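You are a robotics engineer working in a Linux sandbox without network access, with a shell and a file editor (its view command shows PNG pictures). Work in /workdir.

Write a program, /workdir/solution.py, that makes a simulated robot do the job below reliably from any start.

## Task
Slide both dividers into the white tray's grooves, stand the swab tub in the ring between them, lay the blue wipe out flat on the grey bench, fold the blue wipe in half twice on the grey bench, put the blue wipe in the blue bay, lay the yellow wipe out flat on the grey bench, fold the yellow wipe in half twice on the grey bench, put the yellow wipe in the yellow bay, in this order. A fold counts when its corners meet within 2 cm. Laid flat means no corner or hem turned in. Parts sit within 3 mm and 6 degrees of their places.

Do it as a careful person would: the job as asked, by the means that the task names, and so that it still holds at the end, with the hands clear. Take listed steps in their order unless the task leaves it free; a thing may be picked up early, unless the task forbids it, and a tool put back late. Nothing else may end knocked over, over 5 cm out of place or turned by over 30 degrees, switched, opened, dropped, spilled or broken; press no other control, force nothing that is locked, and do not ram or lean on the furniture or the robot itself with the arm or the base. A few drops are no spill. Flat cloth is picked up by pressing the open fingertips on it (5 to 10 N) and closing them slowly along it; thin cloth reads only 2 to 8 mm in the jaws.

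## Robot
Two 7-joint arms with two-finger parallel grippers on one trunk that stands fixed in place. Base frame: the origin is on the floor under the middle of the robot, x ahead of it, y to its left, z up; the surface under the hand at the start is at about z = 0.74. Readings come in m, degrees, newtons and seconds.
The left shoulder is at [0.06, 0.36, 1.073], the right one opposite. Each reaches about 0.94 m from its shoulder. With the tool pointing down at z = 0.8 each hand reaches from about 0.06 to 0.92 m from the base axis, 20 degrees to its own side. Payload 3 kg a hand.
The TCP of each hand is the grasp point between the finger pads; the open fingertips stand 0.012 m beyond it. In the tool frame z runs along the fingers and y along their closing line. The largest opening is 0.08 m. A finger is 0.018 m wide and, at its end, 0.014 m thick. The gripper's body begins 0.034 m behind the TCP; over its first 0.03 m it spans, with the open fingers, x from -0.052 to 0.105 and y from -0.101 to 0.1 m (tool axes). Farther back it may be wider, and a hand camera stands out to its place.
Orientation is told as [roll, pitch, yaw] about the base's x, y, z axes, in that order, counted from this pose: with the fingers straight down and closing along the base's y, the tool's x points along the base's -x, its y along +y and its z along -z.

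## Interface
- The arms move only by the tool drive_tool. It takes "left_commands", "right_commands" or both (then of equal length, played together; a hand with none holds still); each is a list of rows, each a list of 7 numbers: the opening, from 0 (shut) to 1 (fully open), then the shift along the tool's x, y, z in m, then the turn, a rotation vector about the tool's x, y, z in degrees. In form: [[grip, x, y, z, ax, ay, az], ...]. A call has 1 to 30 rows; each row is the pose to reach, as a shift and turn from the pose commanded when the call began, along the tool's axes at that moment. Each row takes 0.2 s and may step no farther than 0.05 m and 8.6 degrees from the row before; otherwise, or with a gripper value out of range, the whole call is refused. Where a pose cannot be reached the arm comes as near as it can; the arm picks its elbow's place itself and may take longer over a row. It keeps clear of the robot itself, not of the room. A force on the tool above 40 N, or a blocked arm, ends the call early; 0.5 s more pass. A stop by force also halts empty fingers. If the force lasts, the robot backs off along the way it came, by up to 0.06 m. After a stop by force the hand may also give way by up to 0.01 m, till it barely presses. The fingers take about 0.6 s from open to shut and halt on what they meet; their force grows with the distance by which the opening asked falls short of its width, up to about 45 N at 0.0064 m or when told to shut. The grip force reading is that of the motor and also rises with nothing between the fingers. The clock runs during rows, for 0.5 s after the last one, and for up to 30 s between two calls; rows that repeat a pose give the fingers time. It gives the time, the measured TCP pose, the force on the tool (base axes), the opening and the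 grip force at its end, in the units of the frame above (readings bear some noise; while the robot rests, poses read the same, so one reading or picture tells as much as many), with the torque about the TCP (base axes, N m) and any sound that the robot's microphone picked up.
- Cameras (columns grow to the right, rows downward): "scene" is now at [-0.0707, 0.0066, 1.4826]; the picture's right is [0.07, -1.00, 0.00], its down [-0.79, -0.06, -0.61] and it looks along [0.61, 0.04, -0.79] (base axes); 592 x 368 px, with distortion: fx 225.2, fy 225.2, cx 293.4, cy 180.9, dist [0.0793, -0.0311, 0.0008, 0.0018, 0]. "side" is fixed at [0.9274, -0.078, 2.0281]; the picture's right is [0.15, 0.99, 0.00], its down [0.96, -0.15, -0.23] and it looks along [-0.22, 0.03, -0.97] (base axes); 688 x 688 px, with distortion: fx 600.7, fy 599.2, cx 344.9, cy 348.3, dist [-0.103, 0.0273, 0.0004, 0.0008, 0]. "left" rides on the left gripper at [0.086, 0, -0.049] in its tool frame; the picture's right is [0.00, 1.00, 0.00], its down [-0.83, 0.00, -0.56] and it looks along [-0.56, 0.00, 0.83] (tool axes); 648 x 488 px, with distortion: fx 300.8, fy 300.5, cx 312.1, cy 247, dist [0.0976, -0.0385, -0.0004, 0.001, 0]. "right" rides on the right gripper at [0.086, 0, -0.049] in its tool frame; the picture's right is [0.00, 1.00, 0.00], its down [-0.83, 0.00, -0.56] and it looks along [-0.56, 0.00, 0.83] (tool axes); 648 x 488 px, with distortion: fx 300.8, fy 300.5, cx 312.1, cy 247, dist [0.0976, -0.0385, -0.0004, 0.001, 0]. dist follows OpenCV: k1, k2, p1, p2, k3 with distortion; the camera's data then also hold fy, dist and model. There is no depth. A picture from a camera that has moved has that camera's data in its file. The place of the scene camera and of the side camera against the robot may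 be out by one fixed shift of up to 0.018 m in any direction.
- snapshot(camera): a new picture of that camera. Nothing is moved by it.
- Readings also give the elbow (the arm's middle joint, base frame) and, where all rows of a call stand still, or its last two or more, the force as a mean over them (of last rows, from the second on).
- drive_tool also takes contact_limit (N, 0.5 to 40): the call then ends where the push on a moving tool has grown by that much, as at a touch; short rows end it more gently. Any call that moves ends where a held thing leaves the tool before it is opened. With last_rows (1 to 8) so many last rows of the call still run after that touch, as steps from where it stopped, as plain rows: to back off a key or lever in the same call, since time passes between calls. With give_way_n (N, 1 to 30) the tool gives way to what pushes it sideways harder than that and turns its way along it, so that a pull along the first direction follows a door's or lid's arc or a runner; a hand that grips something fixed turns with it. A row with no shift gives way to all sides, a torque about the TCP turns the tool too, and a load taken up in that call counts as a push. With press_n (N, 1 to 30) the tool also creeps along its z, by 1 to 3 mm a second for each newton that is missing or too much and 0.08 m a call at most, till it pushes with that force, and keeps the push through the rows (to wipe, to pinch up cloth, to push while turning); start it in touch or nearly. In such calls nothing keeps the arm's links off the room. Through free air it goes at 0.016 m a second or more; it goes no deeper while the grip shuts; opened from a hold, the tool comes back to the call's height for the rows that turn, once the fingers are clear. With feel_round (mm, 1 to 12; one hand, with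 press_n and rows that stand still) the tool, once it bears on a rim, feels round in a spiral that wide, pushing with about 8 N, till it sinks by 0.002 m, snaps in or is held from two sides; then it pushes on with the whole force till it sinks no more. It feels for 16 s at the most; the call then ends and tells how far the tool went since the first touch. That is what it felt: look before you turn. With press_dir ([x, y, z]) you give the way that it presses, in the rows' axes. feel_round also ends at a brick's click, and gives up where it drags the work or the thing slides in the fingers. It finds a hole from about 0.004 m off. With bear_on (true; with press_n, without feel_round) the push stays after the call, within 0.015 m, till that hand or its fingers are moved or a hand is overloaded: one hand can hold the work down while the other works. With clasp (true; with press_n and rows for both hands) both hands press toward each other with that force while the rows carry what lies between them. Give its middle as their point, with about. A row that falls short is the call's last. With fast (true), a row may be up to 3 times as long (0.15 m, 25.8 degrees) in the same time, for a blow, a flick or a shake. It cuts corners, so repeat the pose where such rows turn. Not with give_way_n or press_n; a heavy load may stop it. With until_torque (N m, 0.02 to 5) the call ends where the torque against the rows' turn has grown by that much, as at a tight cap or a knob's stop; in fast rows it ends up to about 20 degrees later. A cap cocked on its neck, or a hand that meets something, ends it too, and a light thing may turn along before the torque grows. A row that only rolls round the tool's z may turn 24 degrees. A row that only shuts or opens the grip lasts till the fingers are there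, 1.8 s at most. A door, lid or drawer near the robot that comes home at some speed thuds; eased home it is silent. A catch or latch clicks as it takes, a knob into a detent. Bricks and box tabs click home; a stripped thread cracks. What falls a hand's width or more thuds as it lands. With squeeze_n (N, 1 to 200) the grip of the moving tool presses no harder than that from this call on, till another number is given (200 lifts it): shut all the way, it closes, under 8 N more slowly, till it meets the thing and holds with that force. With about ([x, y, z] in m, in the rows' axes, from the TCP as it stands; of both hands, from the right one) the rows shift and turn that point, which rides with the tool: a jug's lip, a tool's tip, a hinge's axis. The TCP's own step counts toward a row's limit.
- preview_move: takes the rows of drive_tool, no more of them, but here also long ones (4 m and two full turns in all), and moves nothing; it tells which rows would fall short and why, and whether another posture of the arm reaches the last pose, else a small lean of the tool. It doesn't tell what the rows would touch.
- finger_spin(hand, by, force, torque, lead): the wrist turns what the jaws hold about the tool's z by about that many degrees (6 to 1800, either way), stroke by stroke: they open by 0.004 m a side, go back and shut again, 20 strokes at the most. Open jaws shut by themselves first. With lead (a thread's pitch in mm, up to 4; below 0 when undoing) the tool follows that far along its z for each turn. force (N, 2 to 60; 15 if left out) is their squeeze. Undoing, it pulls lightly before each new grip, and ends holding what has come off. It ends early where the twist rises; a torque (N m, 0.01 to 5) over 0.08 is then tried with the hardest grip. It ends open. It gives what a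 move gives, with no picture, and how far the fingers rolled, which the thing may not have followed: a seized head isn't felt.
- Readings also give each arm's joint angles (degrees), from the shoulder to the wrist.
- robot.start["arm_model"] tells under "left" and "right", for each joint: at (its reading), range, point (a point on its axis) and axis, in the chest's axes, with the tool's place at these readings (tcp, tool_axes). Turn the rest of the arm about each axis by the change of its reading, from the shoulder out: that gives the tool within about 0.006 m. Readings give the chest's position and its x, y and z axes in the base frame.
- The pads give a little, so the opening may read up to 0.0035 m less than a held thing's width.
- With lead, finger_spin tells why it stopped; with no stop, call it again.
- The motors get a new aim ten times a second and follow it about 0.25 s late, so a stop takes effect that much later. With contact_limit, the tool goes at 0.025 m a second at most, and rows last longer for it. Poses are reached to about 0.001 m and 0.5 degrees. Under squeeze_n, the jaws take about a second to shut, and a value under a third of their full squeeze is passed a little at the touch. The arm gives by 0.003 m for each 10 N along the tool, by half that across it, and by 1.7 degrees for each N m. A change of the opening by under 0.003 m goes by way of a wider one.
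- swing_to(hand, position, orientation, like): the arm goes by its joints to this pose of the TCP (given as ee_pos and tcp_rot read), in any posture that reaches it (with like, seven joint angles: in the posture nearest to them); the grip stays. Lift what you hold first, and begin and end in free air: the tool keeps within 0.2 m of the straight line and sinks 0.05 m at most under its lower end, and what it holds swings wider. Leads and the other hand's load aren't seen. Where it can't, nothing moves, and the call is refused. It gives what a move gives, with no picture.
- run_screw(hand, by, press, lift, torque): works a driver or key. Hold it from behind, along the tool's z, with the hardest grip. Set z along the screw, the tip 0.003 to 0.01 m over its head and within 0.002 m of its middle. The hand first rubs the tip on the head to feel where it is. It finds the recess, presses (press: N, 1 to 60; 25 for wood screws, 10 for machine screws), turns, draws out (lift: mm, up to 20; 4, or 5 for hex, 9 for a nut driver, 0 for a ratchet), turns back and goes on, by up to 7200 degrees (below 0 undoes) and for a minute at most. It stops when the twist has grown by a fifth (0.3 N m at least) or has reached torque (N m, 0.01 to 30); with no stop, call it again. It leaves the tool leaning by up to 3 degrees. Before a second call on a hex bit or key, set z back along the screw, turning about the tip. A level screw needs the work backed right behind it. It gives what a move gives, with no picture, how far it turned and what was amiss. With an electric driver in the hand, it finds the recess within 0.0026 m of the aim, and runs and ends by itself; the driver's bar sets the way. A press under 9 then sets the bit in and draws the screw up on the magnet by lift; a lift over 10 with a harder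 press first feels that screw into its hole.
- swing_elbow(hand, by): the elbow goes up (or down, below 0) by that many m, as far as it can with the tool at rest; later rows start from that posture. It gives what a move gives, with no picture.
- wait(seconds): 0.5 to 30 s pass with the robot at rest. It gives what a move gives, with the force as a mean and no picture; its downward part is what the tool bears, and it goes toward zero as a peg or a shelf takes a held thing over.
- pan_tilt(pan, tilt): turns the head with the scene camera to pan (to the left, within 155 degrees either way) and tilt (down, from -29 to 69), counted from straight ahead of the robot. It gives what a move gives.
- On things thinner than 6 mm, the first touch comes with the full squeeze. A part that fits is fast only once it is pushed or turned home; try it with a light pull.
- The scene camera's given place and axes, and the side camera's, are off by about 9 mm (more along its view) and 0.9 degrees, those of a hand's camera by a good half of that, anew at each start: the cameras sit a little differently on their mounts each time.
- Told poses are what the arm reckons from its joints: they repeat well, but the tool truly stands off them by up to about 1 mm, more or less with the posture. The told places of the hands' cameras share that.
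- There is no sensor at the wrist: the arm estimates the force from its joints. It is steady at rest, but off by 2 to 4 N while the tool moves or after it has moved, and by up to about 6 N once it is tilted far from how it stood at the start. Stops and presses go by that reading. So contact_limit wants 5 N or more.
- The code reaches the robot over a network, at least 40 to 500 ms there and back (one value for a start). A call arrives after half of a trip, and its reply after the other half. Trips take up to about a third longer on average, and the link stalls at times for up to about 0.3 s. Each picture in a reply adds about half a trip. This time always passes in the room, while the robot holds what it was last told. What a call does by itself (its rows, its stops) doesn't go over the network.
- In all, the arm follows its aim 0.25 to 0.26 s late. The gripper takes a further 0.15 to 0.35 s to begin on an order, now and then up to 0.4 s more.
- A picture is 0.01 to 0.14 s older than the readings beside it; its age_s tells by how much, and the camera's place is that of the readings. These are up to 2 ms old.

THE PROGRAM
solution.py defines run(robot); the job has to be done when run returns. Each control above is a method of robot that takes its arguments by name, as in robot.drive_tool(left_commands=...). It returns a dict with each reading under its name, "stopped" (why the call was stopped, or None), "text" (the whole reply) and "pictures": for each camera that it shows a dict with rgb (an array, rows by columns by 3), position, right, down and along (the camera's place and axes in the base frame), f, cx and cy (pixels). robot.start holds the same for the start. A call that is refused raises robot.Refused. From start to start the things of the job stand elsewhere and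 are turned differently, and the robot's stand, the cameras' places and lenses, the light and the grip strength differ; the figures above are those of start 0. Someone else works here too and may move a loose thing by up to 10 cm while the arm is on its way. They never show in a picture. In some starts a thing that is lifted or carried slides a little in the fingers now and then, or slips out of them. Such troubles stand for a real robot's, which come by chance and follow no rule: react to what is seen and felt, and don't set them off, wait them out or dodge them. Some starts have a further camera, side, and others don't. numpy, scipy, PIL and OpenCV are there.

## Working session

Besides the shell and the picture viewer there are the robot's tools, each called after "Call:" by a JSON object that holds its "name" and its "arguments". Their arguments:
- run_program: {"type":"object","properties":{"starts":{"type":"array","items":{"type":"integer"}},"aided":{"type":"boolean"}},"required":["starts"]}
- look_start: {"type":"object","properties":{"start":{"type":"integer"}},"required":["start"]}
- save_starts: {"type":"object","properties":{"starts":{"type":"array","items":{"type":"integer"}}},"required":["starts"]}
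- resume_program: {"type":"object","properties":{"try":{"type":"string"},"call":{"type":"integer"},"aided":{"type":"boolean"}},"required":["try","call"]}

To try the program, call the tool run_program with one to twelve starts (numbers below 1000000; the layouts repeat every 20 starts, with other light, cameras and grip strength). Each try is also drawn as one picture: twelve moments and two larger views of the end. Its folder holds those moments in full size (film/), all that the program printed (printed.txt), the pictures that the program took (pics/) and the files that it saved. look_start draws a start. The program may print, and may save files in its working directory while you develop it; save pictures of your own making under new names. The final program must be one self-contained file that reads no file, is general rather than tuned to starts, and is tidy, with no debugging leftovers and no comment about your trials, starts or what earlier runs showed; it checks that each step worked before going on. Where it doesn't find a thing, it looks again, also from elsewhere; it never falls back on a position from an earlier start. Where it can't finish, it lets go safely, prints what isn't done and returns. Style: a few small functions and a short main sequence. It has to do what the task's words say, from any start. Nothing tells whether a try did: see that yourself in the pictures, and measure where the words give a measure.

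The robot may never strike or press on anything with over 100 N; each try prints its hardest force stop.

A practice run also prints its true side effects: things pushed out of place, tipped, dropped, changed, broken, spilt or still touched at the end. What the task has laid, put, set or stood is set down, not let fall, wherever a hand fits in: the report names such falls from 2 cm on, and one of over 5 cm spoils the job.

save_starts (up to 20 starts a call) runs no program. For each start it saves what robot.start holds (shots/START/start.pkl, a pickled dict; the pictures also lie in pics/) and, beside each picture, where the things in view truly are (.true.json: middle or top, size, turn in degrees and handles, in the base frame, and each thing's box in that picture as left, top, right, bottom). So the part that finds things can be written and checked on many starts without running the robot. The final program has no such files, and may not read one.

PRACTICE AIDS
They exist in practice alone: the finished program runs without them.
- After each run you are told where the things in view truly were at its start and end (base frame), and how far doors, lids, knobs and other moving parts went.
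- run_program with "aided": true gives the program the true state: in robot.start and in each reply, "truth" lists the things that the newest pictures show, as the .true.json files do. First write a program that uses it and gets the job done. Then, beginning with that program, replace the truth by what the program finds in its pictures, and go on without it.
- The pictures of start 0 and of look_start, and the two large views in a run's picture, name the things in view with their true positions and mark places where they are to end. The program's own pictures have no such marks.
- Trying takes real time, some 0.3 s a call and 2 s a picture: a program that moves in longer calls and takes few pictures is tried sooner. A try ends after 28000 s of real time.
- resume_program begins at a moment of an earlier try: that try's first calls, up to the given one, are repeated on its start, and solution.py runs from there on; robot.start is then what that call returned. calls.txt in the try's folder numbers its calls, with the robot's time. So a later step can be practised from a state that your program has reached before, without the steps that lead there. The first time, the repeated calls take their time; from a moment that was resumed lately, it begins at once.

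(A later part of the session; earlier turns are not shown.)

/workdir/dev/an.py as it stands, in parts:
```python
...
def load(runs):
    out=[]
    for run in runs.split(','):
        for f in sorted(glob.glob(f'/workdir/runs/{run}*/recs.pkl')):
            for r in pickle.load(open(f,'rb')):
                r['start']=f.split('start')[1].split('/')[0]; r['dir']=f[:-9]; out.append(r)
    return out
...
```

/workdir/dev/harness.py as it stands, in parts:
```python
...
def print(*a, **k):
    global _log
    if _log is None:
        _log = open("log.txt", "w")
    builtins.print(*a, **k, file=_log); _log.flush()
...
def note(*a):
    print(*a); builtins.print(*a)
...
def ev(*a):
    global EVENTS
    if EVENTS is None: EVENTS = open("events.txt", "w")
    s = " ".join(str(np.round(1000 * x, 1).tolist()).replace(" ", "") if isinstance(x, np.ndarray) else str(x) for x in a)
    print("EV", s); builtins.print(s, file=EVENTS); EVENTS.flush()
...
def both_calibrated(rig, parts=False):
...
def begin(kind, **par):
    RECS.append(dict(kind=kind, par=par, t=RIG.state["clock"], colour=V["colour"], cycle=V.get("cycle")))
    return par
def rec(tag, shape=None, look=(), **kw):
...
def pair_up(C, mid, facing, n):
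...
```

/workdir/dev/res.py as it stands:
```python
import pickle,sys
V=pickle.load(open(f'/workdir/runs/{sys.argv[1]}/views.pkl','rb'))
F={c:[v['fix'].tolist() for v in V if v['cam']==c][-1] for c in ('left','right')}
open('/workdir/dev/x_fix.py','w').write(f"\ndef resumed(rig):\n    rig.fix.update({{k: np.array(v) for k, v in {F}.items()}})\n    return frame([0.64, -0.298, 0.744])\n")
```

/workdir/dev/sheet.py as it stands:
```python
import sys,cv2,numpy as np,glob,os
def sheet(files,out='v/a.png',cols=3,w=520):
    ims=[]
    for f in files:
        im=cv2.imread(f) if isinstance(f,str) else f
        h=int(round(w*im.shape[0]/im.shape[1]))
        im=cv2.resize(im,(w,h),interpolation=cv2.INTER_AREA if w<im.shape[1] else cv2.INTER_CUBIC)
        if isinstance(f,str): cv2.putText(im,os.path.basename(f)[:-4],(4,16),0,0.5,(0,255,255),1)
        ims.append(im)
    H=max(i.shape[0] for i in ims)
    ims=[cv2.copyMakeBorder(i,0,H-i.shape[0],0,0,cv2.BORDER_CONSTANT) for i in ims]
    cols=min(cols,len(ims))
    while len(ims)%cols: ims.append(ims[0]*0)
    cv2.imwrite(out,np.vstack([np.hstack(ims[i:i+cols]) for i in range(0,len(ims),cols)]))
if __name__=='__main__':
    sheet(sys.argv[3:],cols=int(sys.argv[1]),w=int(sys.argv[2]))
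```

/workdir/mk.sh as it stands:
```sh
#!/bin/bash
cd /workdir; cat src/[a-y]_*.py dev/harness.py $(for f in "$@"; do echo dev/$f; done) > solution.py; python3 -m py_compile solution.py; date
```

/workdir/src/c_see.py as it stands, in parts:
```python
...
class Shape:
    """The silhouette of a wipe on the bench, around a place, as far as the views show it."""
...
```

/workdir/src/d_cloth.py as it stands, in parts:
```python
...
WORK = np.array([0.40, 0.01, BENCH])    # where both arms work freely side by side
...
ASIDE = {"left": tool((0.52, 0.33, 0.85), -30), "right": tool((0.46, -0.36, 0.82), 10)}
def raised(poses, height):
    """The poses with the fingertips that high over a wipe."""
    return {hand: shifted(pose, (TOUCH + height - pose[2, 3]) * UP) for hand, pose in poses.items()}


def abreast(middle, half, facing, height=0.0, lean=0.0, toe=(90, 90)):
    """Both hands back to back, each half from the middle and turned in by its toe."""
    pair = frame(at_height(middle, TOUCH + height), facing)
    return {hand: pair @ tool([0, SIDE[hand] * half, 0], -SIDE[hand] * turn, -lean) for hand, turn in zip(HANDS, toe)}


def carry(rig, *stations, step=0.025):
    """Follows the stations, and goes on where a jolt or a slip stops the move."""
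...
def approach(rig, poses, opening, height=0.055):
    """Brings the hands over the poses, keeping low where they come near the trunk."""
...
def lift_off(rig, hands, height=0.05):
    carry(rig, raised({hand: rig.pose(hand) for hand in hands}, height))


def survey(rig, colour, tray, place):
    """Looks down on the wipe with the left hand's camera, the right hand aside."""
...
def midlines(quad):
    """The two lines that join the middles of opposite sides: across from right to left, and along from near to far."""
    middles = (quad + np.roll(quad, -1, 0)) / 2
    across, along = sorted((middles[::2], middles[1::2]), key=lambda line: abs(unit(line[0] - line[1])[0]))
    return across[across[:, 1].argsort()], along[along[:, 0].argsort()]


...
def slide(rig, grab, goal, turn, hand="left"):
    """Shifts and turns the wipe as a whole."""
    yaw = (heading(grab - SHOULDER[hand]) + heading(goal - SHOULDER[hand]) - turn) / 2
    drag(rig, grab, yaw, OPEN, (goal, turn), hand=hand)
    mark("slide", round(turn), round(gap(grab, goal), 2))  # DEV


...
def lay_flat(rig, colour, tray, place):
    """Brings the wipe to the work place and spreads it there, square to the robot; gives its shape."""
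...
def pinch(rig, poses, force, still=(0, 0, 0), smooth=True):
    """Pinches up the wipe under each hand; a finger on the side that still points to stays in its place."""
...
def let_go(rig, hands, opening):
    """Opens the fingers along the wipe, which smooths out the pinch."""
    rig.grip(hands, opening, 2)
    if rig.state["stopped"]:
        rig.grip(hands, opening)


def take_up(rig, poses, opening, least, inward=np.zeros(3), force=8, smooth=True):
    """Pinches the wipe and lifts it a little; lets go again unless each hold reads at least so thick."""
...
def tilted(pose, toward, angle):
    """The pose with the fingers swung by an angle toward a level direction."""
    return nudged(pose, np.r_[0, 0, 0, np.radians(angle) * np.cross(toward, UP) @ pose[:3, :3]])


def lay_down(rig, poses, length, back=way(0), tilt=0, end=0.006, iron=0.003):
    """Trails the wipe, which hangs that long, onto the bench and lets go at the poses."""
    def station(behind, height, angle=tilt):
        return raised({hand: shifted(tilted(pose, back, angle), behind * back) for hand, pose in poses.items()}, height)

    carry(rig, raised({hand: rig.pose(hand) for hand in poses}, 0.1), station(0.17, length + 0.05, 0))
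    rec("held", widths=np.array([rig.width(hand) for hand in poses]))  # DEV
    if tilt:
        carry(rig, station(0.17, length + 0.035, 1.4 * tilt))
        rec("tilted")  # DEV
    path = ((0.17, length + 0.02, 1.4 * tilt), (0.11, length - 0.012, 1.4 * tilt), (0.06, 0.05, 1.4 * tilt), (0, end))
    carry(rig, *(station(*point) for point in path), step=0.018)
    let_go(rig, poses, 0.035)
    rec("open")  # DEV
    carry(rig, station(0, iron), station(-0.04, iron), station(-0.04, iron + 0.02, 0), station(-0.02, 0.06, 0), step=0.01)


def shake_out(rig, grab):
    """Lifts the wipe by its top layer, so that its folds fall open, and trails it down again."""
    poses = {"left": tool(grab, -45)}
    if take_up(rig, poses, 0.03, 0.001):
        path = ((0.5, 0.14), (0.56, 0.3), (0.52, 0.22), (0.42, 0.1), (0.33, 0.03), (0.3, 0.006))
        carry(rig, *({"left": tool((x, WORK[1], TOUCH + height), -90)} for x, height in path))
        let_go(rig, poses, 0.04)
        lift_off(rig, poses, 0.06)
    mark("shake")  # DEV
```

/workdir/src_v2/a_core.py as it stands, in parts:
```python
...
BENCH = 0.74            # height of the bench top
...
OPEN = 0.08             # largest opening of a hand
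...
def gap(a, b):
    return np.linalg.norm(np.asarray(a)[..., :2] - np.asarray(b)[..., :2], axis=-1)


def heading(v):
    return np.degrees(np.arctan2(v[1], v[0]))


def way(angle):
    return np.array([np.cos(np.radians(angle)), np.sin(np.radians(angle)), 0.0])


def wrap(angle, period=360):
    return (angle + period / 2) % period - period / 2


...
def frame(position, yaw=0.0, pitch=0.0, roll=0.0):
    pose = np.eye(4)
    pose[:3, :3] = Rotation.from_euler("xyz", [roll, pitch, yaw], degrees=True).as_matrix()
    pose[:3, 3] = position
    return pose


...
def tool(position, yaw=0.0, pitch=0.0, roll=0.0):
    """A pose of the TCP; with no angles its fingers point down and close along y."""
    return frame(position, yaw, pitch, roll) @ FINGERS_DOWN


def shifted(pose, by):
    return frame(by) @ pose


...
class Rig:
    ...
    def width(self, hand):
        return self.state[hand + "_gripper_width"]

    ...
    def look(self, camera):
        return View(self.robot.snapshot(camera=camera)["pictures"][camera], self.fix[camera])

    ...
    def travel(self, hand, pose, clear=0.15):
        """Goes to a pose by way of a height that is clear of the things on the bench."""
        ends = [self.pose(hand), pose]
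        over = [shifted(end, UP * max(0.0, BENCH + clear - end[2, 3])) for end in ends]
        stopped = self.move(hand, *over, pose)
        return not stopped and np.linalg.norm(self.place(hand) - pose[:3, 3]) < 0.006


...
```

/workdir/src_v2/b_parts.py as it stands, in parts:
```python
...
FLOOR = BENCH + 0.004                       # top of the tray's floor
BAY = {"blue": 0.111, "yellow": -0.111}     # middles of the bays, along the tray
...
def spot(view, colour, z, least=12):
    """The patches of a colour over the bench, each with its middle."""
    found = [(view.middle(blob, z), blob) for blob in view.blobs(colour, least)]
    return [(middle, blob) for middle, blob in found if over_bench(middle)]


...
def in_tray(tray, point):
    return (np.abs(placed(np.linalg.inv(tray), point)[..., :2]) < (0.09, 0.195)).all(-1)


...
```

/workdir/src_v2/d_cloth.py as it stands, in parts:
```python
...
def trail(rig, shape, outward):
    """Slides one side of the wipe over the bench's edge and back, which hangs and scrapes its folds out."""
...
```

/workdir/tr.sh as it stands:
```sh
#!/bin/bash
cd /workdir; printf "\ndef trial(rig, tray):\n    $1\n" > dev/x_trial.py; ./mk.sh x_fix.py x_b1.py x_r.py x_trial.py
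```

View /workdir/start0/pics/000_side.png

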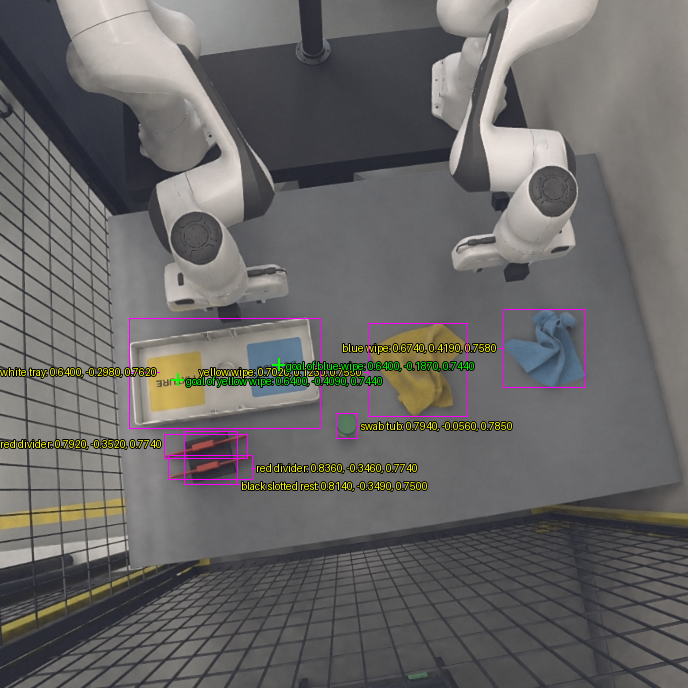

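```bash
cd /workdir && ls runs/034_start64 runs/033_start64; python3 dev/an.py 033,034 hop | grep -E "spine" | cut -c1-260; grep -n "def hop" -A24 runs/034_start64/*.py 2>/dev/null | grep pinch
```

```text
runs/033_start64:
calls.txt
events.txt
film
film.png
log.txt
pics
printed.txt
recs.pkl
solution.py
views.pkl

runs/034_start64:
calls.txt
events.txt
film
film.png
log.txt
pics
printed.txt
recs.pkl
solution.py
views.pkl
63.0 side=spine depth=18 w3.4/3.4 d[13,16,23] e[-4,-2,9] z[1,0,2] W25 -> d[11,12,9] e[-4,-5,-3] z[4,2,1] W13 top17 [124,126,124,127]
69.0 side=spine depth=18 w5.1/5.1 d[17,18,17] e[-4,-1,4] z[3,2,1] W18 -> d[12,14,11] e[-5,-1,-3] z[3,1,1] W14 top15 [126,125,124,126]
74.1 side=spine depth=18 w7.0/1.7 d[4,16,10] e[-1,6,9] z[4,1,0] W17 -> d[6,18,16] e[7,10,15] z[5,1,0] W22 top21 [125,125,124,136]
74.1 side=spine depth=18 w0.0/0.0 d[6,18,16] e[7,10,15] z[5,1,0] W22 -> d[0,15,14] e[4,9,15] z[5,2,0] W21 top22 [126,123,124,139]
61.0 side=spine depth=18 off=0 w3.7 d[26,19,21] e[7,8,11] z[0,1,0] W27 -> d[10,19,21] e[-3,9,12] z[0,1,0] W24 top26 [127,126,120,130]
61.0 side=spine depth=18 off=0 w2.0 d[10,19,21] e[-3,9,12] z[0,1,0] W24 -> d[9,18,20] e[-3,10,13] z[0,1,0] W24 top27 [127,124,120,132]
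61.0 side=spine depth=18 off=0 w2.0 d[9,18,20] e[-3,10,13] z[0,1,0] W24 -> d[8,18,20] e[-3,10,13] z[0,1,0] W24 top29 [127,123,120,134]
69.0 side=spine depth=18 off=0 w7.1/6.8 d[-3,-6,-1] e[-6,-2,-12] z[5,4,5] W13 -> d[0,0,11] e[4,8,3] z[5,4,4] W12 top29 [129,115,122,130]
69.0 side=spine depth=18 off=0 w4.1/3.7 d[-8,-11,13] e[4,7,2] z[6,4,6] W25 -> d[-10,-10,12] e[3,7,1] z[6,4,6] W23 top29 [129,127,119,134]
71.0 side=spine depth=18 off=12 w5.3/2.2 d[0,6,2] e[-16,-5,-6] z[3,2,1] W16 -> d[-11,7,8] e[-28,-7,-2] z[0,1,2] W33 top35 [150,124,124,120]
63.0 side=spine depth=26 w4.4/3.7 d[11,12,9] e[-4,-5,-3] z[4,2,1] W13 -> d[11,13,12] e[-7,-5,0] z[3,0,0] W14 top18 [127,126,123,128]
69.0 side=spine depth=26 off=0 w3.1/3.1 d[15,9,18] e[6,8,5] z[4,3,2] W19 -> d[-3,-6,-1] e[-6,-2,-12] z[5,4,5] W13 top30 [133,114,122,119]
71.0 side=spine depth=26 off=0 w4.2/4.2 d[14,19,15] e[-8,3,7] z[2,0,0] W19 -> d[5,9,4] e[-17,-5,-7] z[2,2,1] W18 top37 [137,120,121,116]
61.0 side=spine depth=34 off=0 w3.1 d[8,18,20] e[-3,10,13] z[0,1,0] W24 -> d[-25,17,20] e[-28,10,13] z[0,1,0] W61 top27 [147,125,121,142]
69.0 side=spine depth=34 off=0 w3.7/3.7 d[0,0,11] e[4,8,3] z[5,4,4] W12 -> d[-9,-11,13] e[4,6,3] z[6,4,6] W25 top31 [130,120,122,134]
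1091-    widths = pinch(rig, poses, 7)
```

```bash
cd /workdir && sed -n '/^def pinch/,/^def let_go/p;/^def hop/,/^def experiment/p' runs/034_start64/solution.py; sed -n '/^def hop/,/^def experiment/p' runs/033_start64/solution.py; python3 dev/pics.py 034 hop pre:left,shut:right,post:left 3 420 63 69 74
```

```text
def pinch(rig, poses, force, still=(0, 0, 0), smooth=True):
    """Pinches up the wipe under each hand; a finger on the side that still points to stays in its place."""
    press(rig, poses, force)
    for _ in range(4):
        commands = {}
        count = max(2, int(max(rig.width(hand) for hand in poses) / 0.0032))
        for hand, pose in poses.items():
            width, side = rig.width(hand), np.round(pose[:3, 1] @ still)
            commands[hand + "_commands"] = [[width * (1 - k / count) / OPEN, 0.0002 * (k % 2), side * width / 2 * (k - 1) / count, 0, 0, 0, 0]
                                            for k in range(1, count + 1)]
        if smooth:
            rig.state = rig.robot.drive_tool(**commands)
            rig.opening.update(dict.fromkeys(poses, 0.0))
        else:
            rig.grip(poses, 0.0, 4)
        if not rig.state["stopped"]:
            break
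        bear_down(rig, dict.fromkeys(poses, force))
    rig.grip(poses, 0.0)
    return np.array([rig.width(hand) for hand in poses])


def let_go(rig, hands, opening):
def hop(rig, colour, tray, shape):
    side = pick("spine", "double", "corner", "corner")
    p = begin("hop", side=side, depth=pick(0.018, 0.026))
    quad = open_first(shape)
    approach(rig, {"left": ASIDE["left"]}, OPEN, 0.1)
    if side == "corner":
        inward = unit(quad[0] - quad[2])
        yaw = 47 + wrap(heading(inward) - 47, 180)
        poses, opening, final = {"right": tool(quad[2] + p["depth"] * inward, yaw)}, OPEN, 0
    else:
        mid, along, inward = edge_of(quad, side)
        yaw = 47 + wrap(heading(inward) + 90 - 47, 180)
        opening, final = p["depth"] + 0.02, 90
        poses = {"right": tilted(tool(mid + (p["depth"] - opening / 2) * inward, yaw), inward, 6)}
    back = way(heading(inward) + final - yaw)
    approach(rig, poses, opening)
    widths = pinch(rig, poses, 7)
    rec("shut", widths=widths, look=["right"])
    carry(rig, *(raised({"right": shifted(poses["right"], x * inward)}, h) for x, h in ((0.012, 0.04), (0.07, 0.1))), step=0.015)
    lay_down(rig, {"right": tool([0.37 if back[0] > 0 else 0.51, 0.05, 0], final)}, 0.135 if side == "corner" else 0.105, back, 20, 0.016, 0.016)
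    return done(rig, colour, tray, 0.025)

def experiment(rig):
def hop(rig, colour, tray, shape):
    side = pick("spine", "spine", "spine", "far", "hem")
    p = begin("hop", side=side, depth=pick(0.018, 0.026, 0.034), off=pick(0, 0.012) if side == "spine" else pick(0, 0.02))
    C = rec("pre", shape)
    quad = shape.quad(); quad = np.roll(quad, -gap(quad, C.mean(0)).argmin(), 0)
    a, b = quad[list({"far": (0, 1), "hem": (0, 3), "spine": (3, 2)}[side])]
    inward = np.cross(UP, unit(a - b)); inward *= np.sign(inward @ (quad.mean(0) - a))
    yaw = 47 + wrap(heading(inward) + 90 - 47, 180)
    back = way(heading(inward) + 90 - yaw)
    opening = p["depth"] + 0.01
    poses = {"right": tool((a + b) / 2 + p["off"] * unit(a - b) + (p["depth"] - opening / 2) * inward, yaw)}
    approach(rig, {"left": ASIDE["left"]}, OPEN, 0.1)
    if take_up(rig, poses, opening, 0.002, inward):
        carry(rig, raised({"right": shifted(poses["right"], 0.08 * inward)}, 0.1), step=0.018)
        lay_down(rig, {"right": tool([0.345 if back[0] > 0 else 0.51, 0.03, 0], 90)}, 0.11, back)
    lift_off(rig, poses, 0.08)
    shape = survey(rig, colour, tray, WORK)
    return shape if worst(rec("post", shape)) < 0.028 else None

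def experiment(rig):
```

View /workdir/v/a.png

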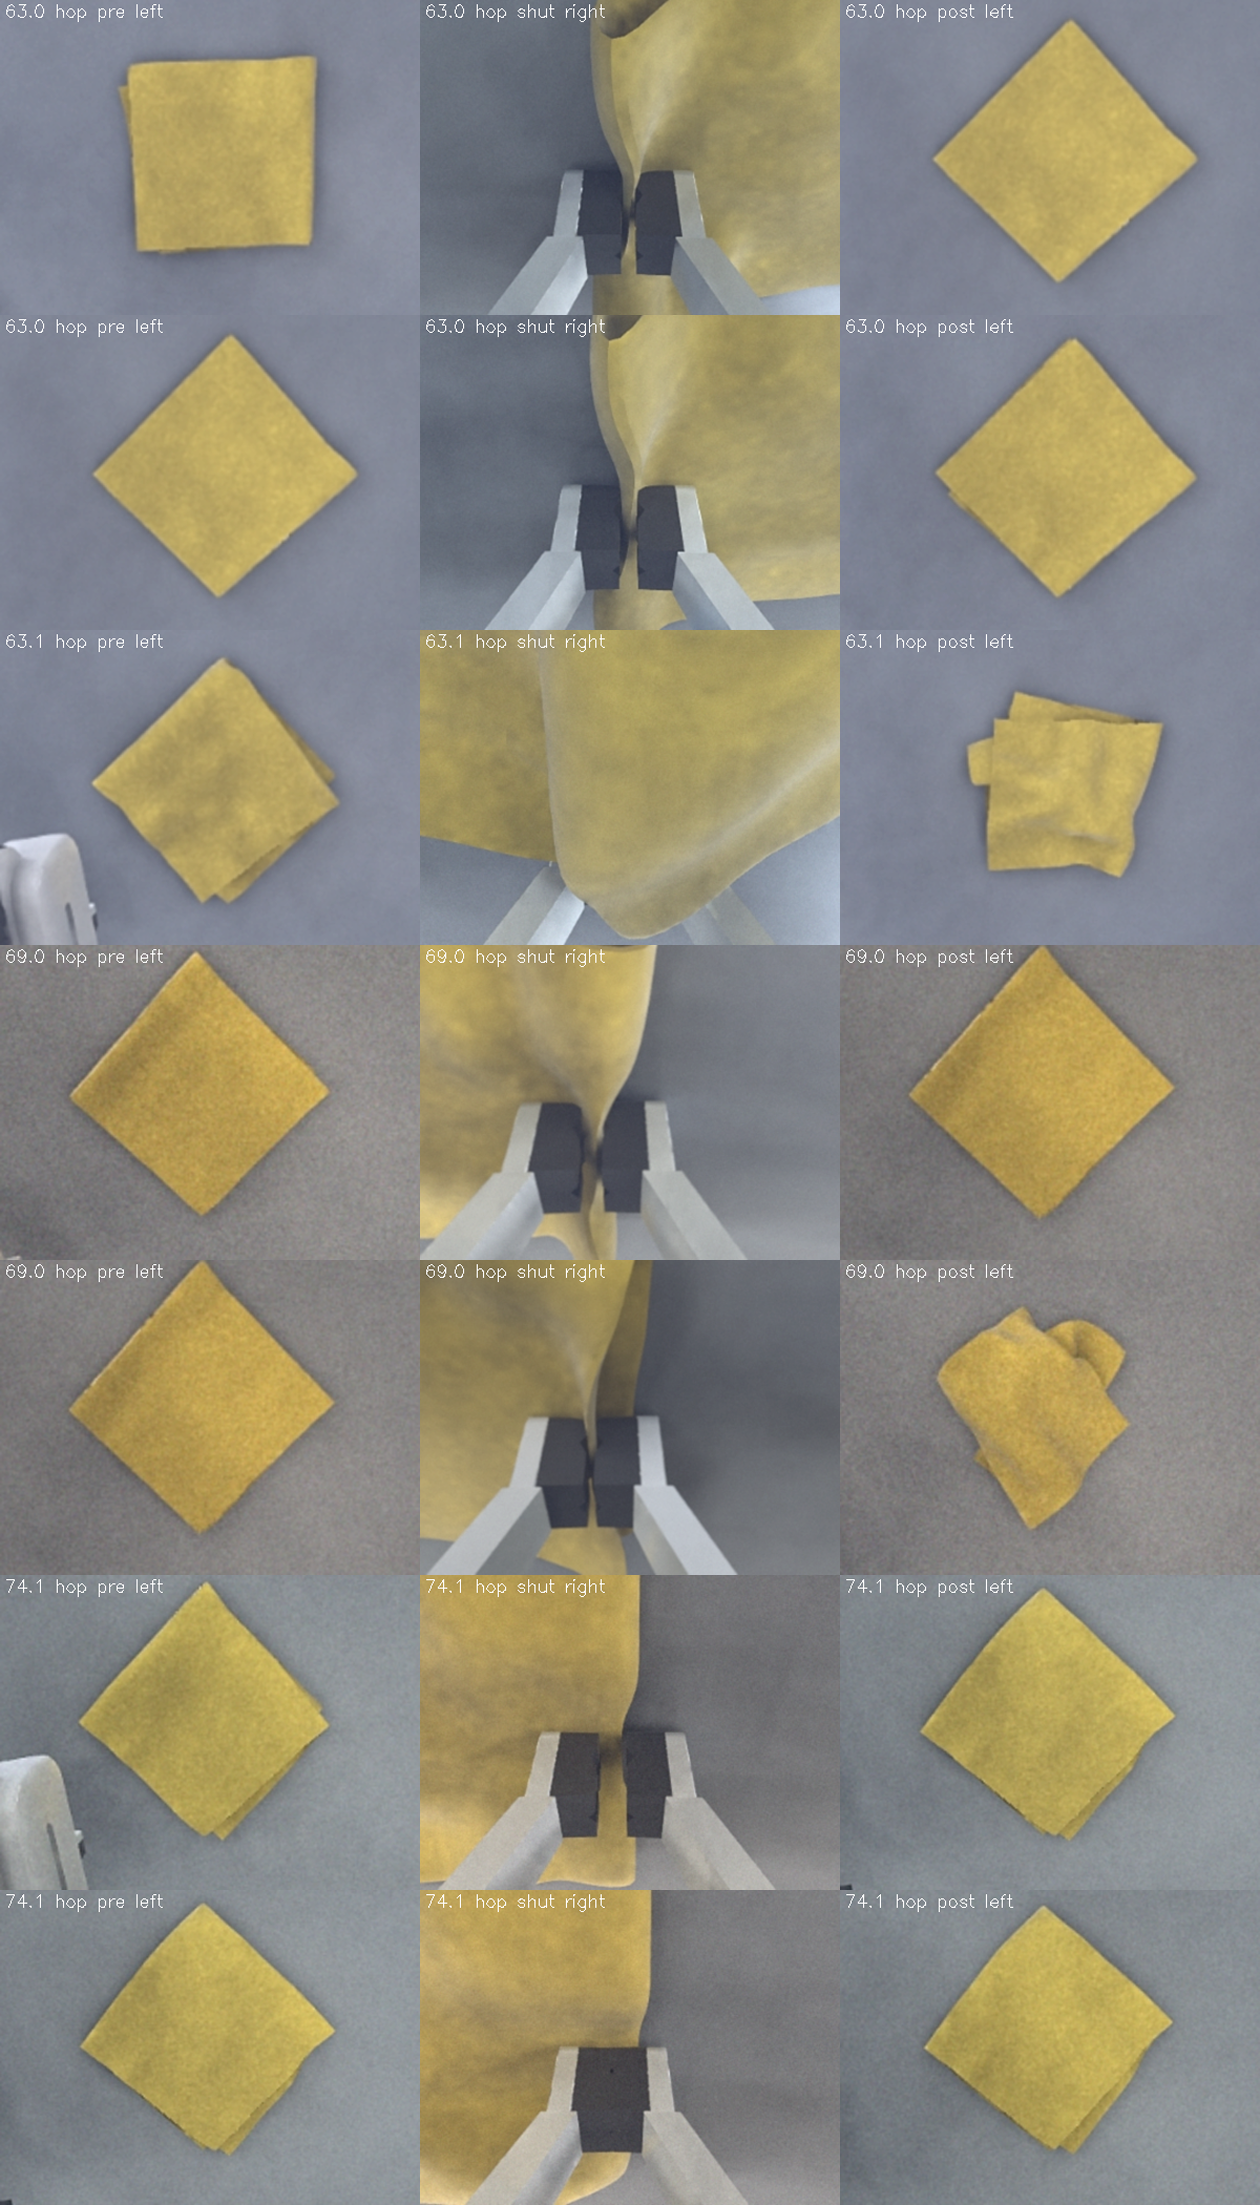

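```bash
cd /workdir && cp -r src src_v3 && python3 - <<'E'
s=open('src/d_cloth.py').read()
a=s.index('def lay_down('); b=s.index('def shake_out(')
s=s[:a]+'''def trail(rig, poses, back, *path, step=0.018):
    """Leads the hands along a path: how far back from the poses, how high, and how far the fingers swing back."""
    carry(rig, *(raised({hand: shifted(tilted(pose, back, tilt), behind * back) for hand, pose in poses.items()}, height)
                 for behind, height, tilt in path), step=step)


'''+s[b:]
open('src/d_cloth.py','w').write(s)
E
cat > dev/x_b2.py <<'E'

def pick(*a):
    return a[RNG.integers(len(a))]

def held(rig, poses):
    rec("held", widths=np.array([rig.width(hand) for hand in poses]))

def fold_once(rig, colour, tray, shape):
    p = begin("F1", op=0.03)
    (right, left), _ = midlines(shape.quad())
    middle, facing, half = (left + right) / 2, heading(left - right) - 90, gap(left, right) / 2 - 0.022
    middle = middle - 0.0015 * way(0)
    pair_up(rec("pre", shape, mid=middle, facing=facing), middle, facing, 1)
    V["pics"] = 0
    for attempt in range(3):
        if take_up(rig, abreast(middle, half, facing), p["op"] + 0.01 * attempt, 0.0015):
            break
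    else:
        return None
    poses = abreast(WORK - [0.04, 0, 0], half, 0)
    trail(rig, poses, way(0), (0.04, 0.1, 0), (0.17, 0.15, 0), step=0.025)
    trail(rig, poses, way(0), (0.17, 0.12, 0), (0.11, 0.088, 0), (0.06, 0.05, 0), (0, 0.006, 0))
    let_go(rig, poses, 0.035)
    trail(rig, poses, way(0), (0, 0.003, 0), (-0.04, 0.003, 0), (-0.04, 0.023, 0), (-0.02, 0.06, 0), step=0.01)
    shape = survey(rig, colour, tray, WORK)
    rec("post", shape)
    return shape

def done(rig, colour, tray):
    shape = survey(rig, colour, tray, WORK)
    rec("post", shape)
    return shape

def fold_again(rig, colour, tray, shape, **kw):
    p = begin("F2", **dict(dict(op=0.066, tilt=pick(60, 60, 45), lead=0.0, drag=pick(0.0, 0.02)), **kw))
    for _ in range(3):
        across, along = sorted(midlines(shape.quad()), key=lambda line: gap(*line))
        right, left = across[across[:, 1].argsort()]
        middle, facing = (left + right) / 2, heading(left - right) - 90
        if -8 < facing < 15 and gap(middle, WORK) < 0.04:
            break
        slide(rig, middle, WORK, 4 - facing if abs(facing) < 60 else wrap(4 - facing + 90, 180) - 90)
        shape = survey(rig, colour, tray, WORK)
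    half = max(gap(left, right) / 2 - 0.017, 0.046)
    middle = middle + (p["lead"] - 0.001) * way(0)
    pair_up(rec("pre", shape, mid=middle, facing=facing + 180), middle, facing + 180, 2)
    approach(rig, abreast(middle, half + 0.04, facing, lean=9), p["op"])
    V["pics"] = 1
    ok = take_up(rig, abreast(middle, half, facing, lean=9), p["op"], 0.0027)
    if ok:
        poses, T, D = abreast(WORK + [0.06, 0, 0], half, 0, lean=9), p["tilt"], p["drag"]
        trail(rig, poses, way(180), (0.06, 0.1, 0), (0.07 + D, 0.14, 25), (0.1 + D, 0.12, T), step=0.025)
        held(rig, poses)
        trail(rig, poses, way(180), (0.085 + D, 0.075, T), (0.06 + D, 0.052, min(48, T)), (0.03 + D / 2, 0.034, 37), (0, 0.018, 25))
        let_go(rig, poses, 0.035)
        trail(rig, poses, way(180), (-0.035, 0.018, 25), (-0.04, 0.04, 0), (-0.02, 0.06, 0), step=0.01)
    carry(rig, abreast(WORK, half + 0.05, 0, 0.06, 9))
    return done(rig, colour, tray) if ok else None

def take_by_spine(rig, shape, p):
    rec("pre", shape)
    _, (near, far) = midlines(shape.quad())
    quad = shape.quad()
    a, b = quad[np.argsort(gap(quad, far))[:2]]
    inward = way(180 + wrap(heading(a - b) - 90, 180))
    approach(rig, {"left": ASIDE["left"]}, OPEN, 0.1)
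    opening = p["depth"] + 0.02
    poses = {"right": tilted(tool(far + (p["depth"] - opening / 2) * inward, heading(-inward) + 90), inward, p["roll"])}
    approach(rig, poses, opening)
    widths = pinch(rig, poses, 7)
    rec("shut", widths=widths, look=["right"])
    if widths[0] > 0.0027:
        trail(rig, poses, inward, (0.012, 0.04, 0), step=0.012)
        if rig.width("right") > 0.0027:
            trail(rig, poses, inward, (0.07, 0.1, 0), (0.08, 0.14, 0))
            held(rig, poses)
            return True
        held(rig, poses)
        trail(rig, poses, inward, (0, 0.016, 14), step=0.012)
    let_go(rig, poses, opening)
    lift_off(rig, poses)
    return False

def hop(rig, colour, tray, shape, **kw):
    p = begin("hop", **dict(dict(depth=pick(0.02, 0.026), roll=pick(3, 6), tilt=pick(25, 45)), **kw))
    if take_by_spine(rig, shape, p):
        poses, T = {"right": tool(WORK + [0.07, 0, 0], 90)}, p["tilt"]
        trail(rig, poses, way(180), (0.12, 0.13, T), (0.1, 0.09, T), (0.06, 0.052, T), (0.03, 0.034, min(T, 37)), (0, 0.016, 20))
        let_go(rig, poses, 0.035)
        trail(rig, poses, way(180), (-0.035, 0.016, 20), (-0.04, 0.04, 0), (-0.02, 0.06, 0), step=0.01)
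    return done(rig, colour, tray)

def put_in_bay(rig, colour, tray, shape, **kw):
    for attempt in range(3):
        p = begin("bay", **dict(dict(depth=pick(0.02, 0.026), roll=pick(3, 6)), **kw))
        if take_by_spine(rig, shape, p):
            break
        shape = done(rig, colour, tray)
    else:
        return None
    bay = tray @ frame([0, BAY[colour], 0], 90 + 90 * np.sign(BAY[colour]))
    poses, back = {"right": bay @ tool([0, 0, 0], 90)}, -bay[:3, 0]
    if BAY[colour] < 0:
        carry(rig, raised({"right": bay @ tool([-0.1, 0.3, 0], 90)}, 0.2), raised({"right": bay @ tool([0, 0.22, 0], 90)}, 0.23))
        rig.state = rig.robot.swing_elbow(hand="right", by=0.1)
        trail(rig, poses, back, (0, 0.22, 25), (0.12, 0.2, 35), step=0.025)
    else:
        carry(rig, raised({"right": tool(WORK + [0.12, -0.05, 0], 45)}, 0.18), raised(poses, 0.18))
        trail(rig, poses, back, (0.13, 0.17, 25), step=0.025)
    trail(rig, poses, back, (0.13, 0.13, 35), step=0.025)
    trail(rig, poses, back, (0.06, 0.105, 35), (-0.02, 0.065, 35), (-0.055, 0.04, 25), (-0.04, 0.02, 20), step=0.012)
    let_go(rig, poses, 0.03)
    trail(rig, poses, back, (-0.05, 0.04, 20), (-0.07, 0.07, 10), (-0.04, 0.13, 0), step=0.012)
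    rig.travel("right", tool(bay[:3, 3] + [0.0, 0, 0.25], 0, 15))
    view = rig.look("right")
    rec("post", Shape([view], colour, bay[:3, 3], z=FLOOR + 0.003, reach=0.1))
    return True

def find_wipe(rig, colour, tray):
    found = [middle for middle, blob in spot(rig.look("scene"), colour, BENCH + 0.015, 20) if not in_tray(tray, middle)]
    return found[0] if found else WORK

def experiment(rig):
    global RNG
    RNG = np.random.default_rng(int(np.asarray(rig.robot.start["pictures"]["scene"]["rgb"]).sum()) + 1)
    tray = both_calibrated(rig, True)
    for V["cycle"], colour in enumerate(BAY):
        V["colour"] = colour
        ev("CYCLE")
        begin("flat")
        shape = lay_flat(rig, colour, tray, find_wipe(rig, colour, tray))
        rec("post", shape)
        for step in (fold_once, fold_again, *[hop] * pick(0, 1), put_in_bay):
            shape = step(rig, colour, tray, shape)
            if shape is None: return note("stopped at", colour, step.__name__)
E
./mk.sh x_b2.py
python3 dev/res.py 034_start64; sed -i 's/x_b1.py/x_b2.py/' tr.sh; ./tr.sh 'V["top"]=[2,1]; return [(fold_again, dict(tilt=60,drag=0.0)), (put_in_bay, dict(depth=0.022, roll=6))]'; python3 - <<'E'
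import pickle
for r in pickle.load(open('/workdir/runs/034_start64/recs.pkl','rb'))[:3]: print(r['kind'],r.get('pairs'),r.get('order'))
E
```

```text
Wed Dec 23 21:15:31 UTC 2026
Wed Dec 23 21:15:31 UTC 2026
flat None None
F1 [(2, 3), (1, 0)] None
F2 [(2, 1), (3, 0)] [2, 3, 0, 1]
```

Call:
{"name": "resume_program", "arguments": {"try": "034_start64", "call": 72, "aided": true}}

```text
start 64: the program ran to its end; ended at 231 s after 43 calls; force stops 0; side effects: none; picture: runs/035_start64/film.png
truly, at the start (base frame, m): red divider middle [0.839, -0.273, 0.774], turned -86.0 degrees; red divider middle [0.883, -0.27, 0.774], turned -86.0 degrees; swab tub middle [0.773, -0.015, 0.785], turned -66.0 degrees; blue wipe middle [0.641, 0.398, 0.76], its own corners [[0.567, 0.417, 0.742], [0.586, 0.33, 0.741], [0.659, 0.294, 0.741], [0.713, 0.483, 0.745]], 36% lying open; grey bench top [0.62, 0.052, 0.74], turned -90.0 degrees; blue bay top [0.64, -0.187, 0.744], turned 180.0 degrees; yellow wipe middle [0.701, 0.117, 0.753], its own corners [[0.721, 0.088, 0.747], [0.755, 0.193, 0.742], [0.653, 0.213, 0.741], [0.648, -0.001, 0.743]], 42% lying open; yellow bay top [0.64, -0.409, 0.744], turned 180.0 degrees; white tray middle [0.64, -0.298, 0.762], turned 180.0 degrees
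truly, at the end (base frame, m): red divider middle [0.839, -0.273, 0.774], turned -86.0 degrees; red divider middle [0.883, -0.27, 0.774], turned -86.0 degrees; swab tub middle [0.773, -0.015, 0.785], turned -66.0 degrees; blue wipe middle [0.641, 0.398, 0.76], its own corners [[0.567, 0.417, 0.742], [0.586, 0.33, 0.741], [0.659, 0.294, 0.741], [0.713, 0.483, 0.745]], 36% lying open; grey bench top [0.62, 0.052, 0.74], turned -90.0 degrees; blue bay top [0.64, -0.187, 0.744], turned -180.0 degrees; yellow wipe middle [0.655, -0.414, 0.748], its own corners [[0.596, -0.475, 0.748], [0.6, -0.471, 0.75], [0.601, -0.477, 0.745], [0.598, -0.474, 0.746]], 27% lying open; yellow bay top [0.641, -0.409, 0.744], turned -180.0 degrees; white tray middle [0.641, -0.298, 0.762], turned -180.0 degrees; black slotted rest middle [0.861, -0.272, 0.75], turned -86.0 degrees
real 170 elbows [0.4299, -0.4221]
```

```bash
cd /workdir && python3 dev/an.py 035 F2 bay; grep -v "snap\|^EV" runs/035_start64/log.txt | cut -c1-330 | tail -32
```

```text
== F2
64.0 op=66 tilt=60 lead=0 drag=0 w3.9,4.2/3.6,3.9 pre [[-4,-4],[0,-3]] -> d[-4,-4,-2] e[-29,-32,-28] z[4,0,0] W32 top17 [126,126,125,124]
== bay
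64.0 depth=22 roll=6 w3.3/3.3 d[-4,-4,-2] e[-29,-32,-28] z[4,0,0] W32 -> d[-6,-2,-3] e[-1,-5,-3] z[5,3,1] W8 top19 [140,124,137,124]
[4] t145.3  l:[0.3958,0.0543,0.8086][0.2,-8.8,-85.0] F[-0.6,2.3,0.3] w0.066 ey0.33 j[-8,23,40,147,-38,12,-18] r:[0.4034,-0.0366,0.809][-0.1,-9.2,95.1] F[-1.5,-1.8,-0.1] w0.0663 ey-0.32 j[-4,24,39,144,-29,14,-34]
[5] t146.2  l:[0.3953,0.0542,0.7725][-0.3,-8.8,-85.0] F[-1.1,1.2,0.4] w0.066 ey0.32 j[1,28,29,144,-45,8,-12] r:[0.4028,-0.037,0.7724][0.2,-8.8,94.6] F[-1.6,-1.2,1.4] w0.0663 ey-0.30 j[4,29,29,141,-35,10,-30]
[6] t147.9  l:[0.3958,0.0551,0.755][0.1,-9.2,-85.5] F[-1.5,1.9,8.0] w0.066 ey0.30 j[6,30,23,142,-49,5,-10] r:[0.4039,-0.0367,0.7552][0.1,-8.8,94.8] F[-2.5,-2.8,7.8] w0.0663 ey-0.29 j[8,31,25,140,-37,8,-28]
[7] t148.9  l:[0.3958,0.055,0.755][0.1,-9.1,-85.5] F[-0.9,1.9,8.1] w0.066 ey0.30 j[6,30,23,142,-49,5,-10] r:[0.4039,-0.0367,0.7552][0.1,-8.8,94.8] F[-2.3,-2.6,7.5] w0.0663 ey-0.29 j[8,31,25,140,-37,8,-28]
[8] t158.3  l:[0.3959,0.055,0.755][0.2,-9.5,-85.3] F[0.9,0.6,8.4] w0.0039 ey0.30 j[6,30,23,142,-49,4,-9] r:[0.404,-0.0367,0.7553][-0.3,-9.2,94.9] F[-1.6,-0.4,8.8] w0.0042 ey-0.29 j[8,31,24,140,-37,7,-28]
[9] t159.2  l:[0.3959,0.055,0.755][0.2,-9.5,-85.3] F[0.9,0.4,8.2] w0.0039 ey0.30 j[6,30,23,142,-49,4,-9] r:[0.404,-0.0367,0.7553][-0.3,-9.2,94.9] F[-1.5,-0.4,8.7] w0.0042 ey-0.29 j[8,31,24,140,-37,7,-28]
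[13] t162.1  l:[0.3945,0.0543,0.7906][0.1,-9.0,-85.3] F[0.3,1.5,-1.1] w0.0039 ey0.32 j[-2,25,34,145,-42,10,-15] r:[0.4021,-0.0376,0.791][0.4,-8.7,94.9] F[-2.0,0.6,-1.0] w0.0042 ey-0.31 j[0,26,34,143,-32,12,-32]
[14] t165.4  l:[0.36,0.0556,0.8743][-60.5,-4.1,-82.2] F[-0.8,0.2,1.3] w0.0036 ey0.43 j[-29,51,61,121,-1,77,-43] r:[0.36,-0.0362,0.8742][60.1,-4.7,82.3] F[-1.7,-2.5,-0.1] w0.0039 ey-0.39 j[-22,45,56,120,5,76,-48]
[16] t168.3  l:[0.4609,0.0566,0.7719][-25.2,-8.1,-85.9] F[-0.3,0.1,0.6] w0.0036 ey0.40 j[-20,48,49,122,-23,45,-43] r:[0.461,-0.0354,0.7716][25.6,-8.0,86.1] F[-1.4,-1.7,0.7] w0.0039 ey-0.36 j[-12,45,44,120,-15,44,-47]
[17] t170.2  l:[0.4605,0.0565,0.772][-25.4,-8.1,-85.9] F[0.4,0.8,0.2] w0.0348 ey0.40 j[-20,48,49,122,-23,45,-43] r:[0.4607,-0.0355,0.7716][25.5,-8.1,86.1] F[-2.4,-2.6,1.5] w0.0351 ey-0.36 j[-12,45,44,120,-15,44,-47]
[18] t173.2  l:[0.4804,0.0564,0.814][0.1,-9.0,-90.1] F[0.2,1.1,-0.8] w0.0348 ey0.36 j[-14,31,43,134,-37,21,-31] r:[0.4795,-0.0366,0.8144][-0.2,-9.0,89.9] F[-1.8,-2.0,-1.3] w0.0351 ey-0.33 j[-4,29,36,133,-27,20,-36]
[19] t174.7  l:[0.399,0.106,0.8142][0.2,-9.1,-90.2] F[1.0,0.2,-0.6] w0.0348 ey0.37 j[-22,20,47,152,-36,11,-31] r:[0.4002,-0.0865,0.8143][0.0,-9.1,90.3] F[-2.1,-1.0,-0.6] w0.0351 ey-0.34 j[-12,19,42,151,-25,11,-37]
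[20] t177.8  r:[0.4592,-0.3599,0.8199][0.1,-0.1,9.7] F[-0.9,-1.0,-0.1] w0.0351 ey-0.38 j[-21,8,18,155,-9,16,-2]
[21] t180.9  l:[0.4348,-0.0251,1.0752][-0.1,19.8,-45.8] F[-1.1,0.6,0.8] w0.0801 ey0.30 j[-4,17,55,101,-11,88,9]
[23] t184.5  l:[0.5195,0.3303,0.8544][-0.1,0.2,-30.1] F[-1.1,-0.2,0.4] w0.0801 ey0.39 j[-34,11,36,144,-15,26,-15]
[24] t187.8  r:[0.486,0.0104,0.8085][6.4,0.1,90.8] F[-1.9,-0.2,-0.5] w0.042 ey-0.30 j[3,36,36,118,-27,39,-33]
[25] t188.8  r:[0.4856,0.0099,0.7719][5.9,0.0,90.7] F[-1.3,-0.8,0.3] w0.042 ey-0.29 j[5,40,33,117,-32,36,-30]
[26] t190.4  r:[0.4856,0.0097,0.7548][5.6,0.0,90.1] F[-3.2,-2.5,5.3] w0.0417 ey-0.29 j[6,42,32,116,-33,34,-28]
[27] t191.3  r:[0.4856,0.0098,0.7548][5.6,0.0,90.1] F[-3.3,-2.7,5.4] w0.0417 ey-0.29 j[6,42,32,116,-33,34,-28]
[28] t200.8  r:[0.4856,0.0103,0.7541][6.1,-0.1,90.2] F[-1.2,-0.3,6.0] w0.0033 ey-0.29 j[6,43,32,116,-32,35,-29]
[29] t201.7  r:[0.4855,0.0103,0.7541][6.1,-0.1,90.2] F[-1.2,-0.4,6.0] w0.0033 ey-0.29 j[6,43,32,116,-32,35,-29]
[32] t204.0  r:[0.473,0.009,0.7925][6.0,-0.1,90.7] F[-1.6,-1.0,0.0] w0.0033 ey-0.30 j[3,37,36,120,-30,36,-30]
[33] t206.3  r:[0.4063,0.0097,0.8931][5.8,0.3,90.6] F[-1.8,-2.0,-0.1] w0.0033 ey-0.31 j[-5,17,51,132,-14,41,-34]
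[35] t210.2  r:[0.6386,-0.1902,0.9838][-0.1,0.1,89.8] F[-3.0,-1.6,0.1] w0.0033 ey-0.37 j[-24,19,43,112,-16,54,-62]
[36] t211.6 swing_elbow{'hand': 'right', 'by': 0.1} r:[0.6387,-0.1895,0.9844][0.0,0.0,89.9] F[-1.7,-1.0,-0.1] w0.0033 ey-0.35 j[-8,16,26,112,-9,53,-67]  !! right hand out of reach, approached as far as the arm can: row 1
[37] t215.2  r:[0.5196,-0.4085,0.9538][34.8,-0.3,89.7] F[-1.0,-2.9,0.6] w0.0033 ey-0.40 j[-22,15,18,115,-6,85,-90]
[38] t216.5  r:[0.5095,-0.4088,0.8834][35.4,0.2,90.3] F[-1.7,-1.2,1.4] w0.0033 ey-0.41 j[-21,21,17,119,-8,76,-88]
[39] t221.6  r:[0.6799,-0.4098,0.7747][19.7,0.0,90.0] F[-1.8,-2.6,2.1] w0.0033 ey-0.42 j[-16,48,14,89,-14,63,-86]
[40] t223.4  r:[0.6799,-0.4098,0.775][19.7,0.0,90.0] F[-2.5,-2.1,1.0] w0.03 ey-0.42 j[-16,48,14,89,-14,63,-86]
[41] t226.5  r:[0.6807,-0.4092,0.884][0.3,-0.2,90.1] F[-0.9,-1.1,-1.3] w0.0303 ey-0.42 j[-21,27,18,110,-12,43,-86]
[42] t230.2  r:[0.64,-0.4077,0.9942][-0.2,14.9,-0.4] F[-1.5,-2.6,0.0] w0.0303 ey-0.38 j[-9,18,5,102,-2,73,-2]
real 170 elbows [0.4299, -0.4221]
```

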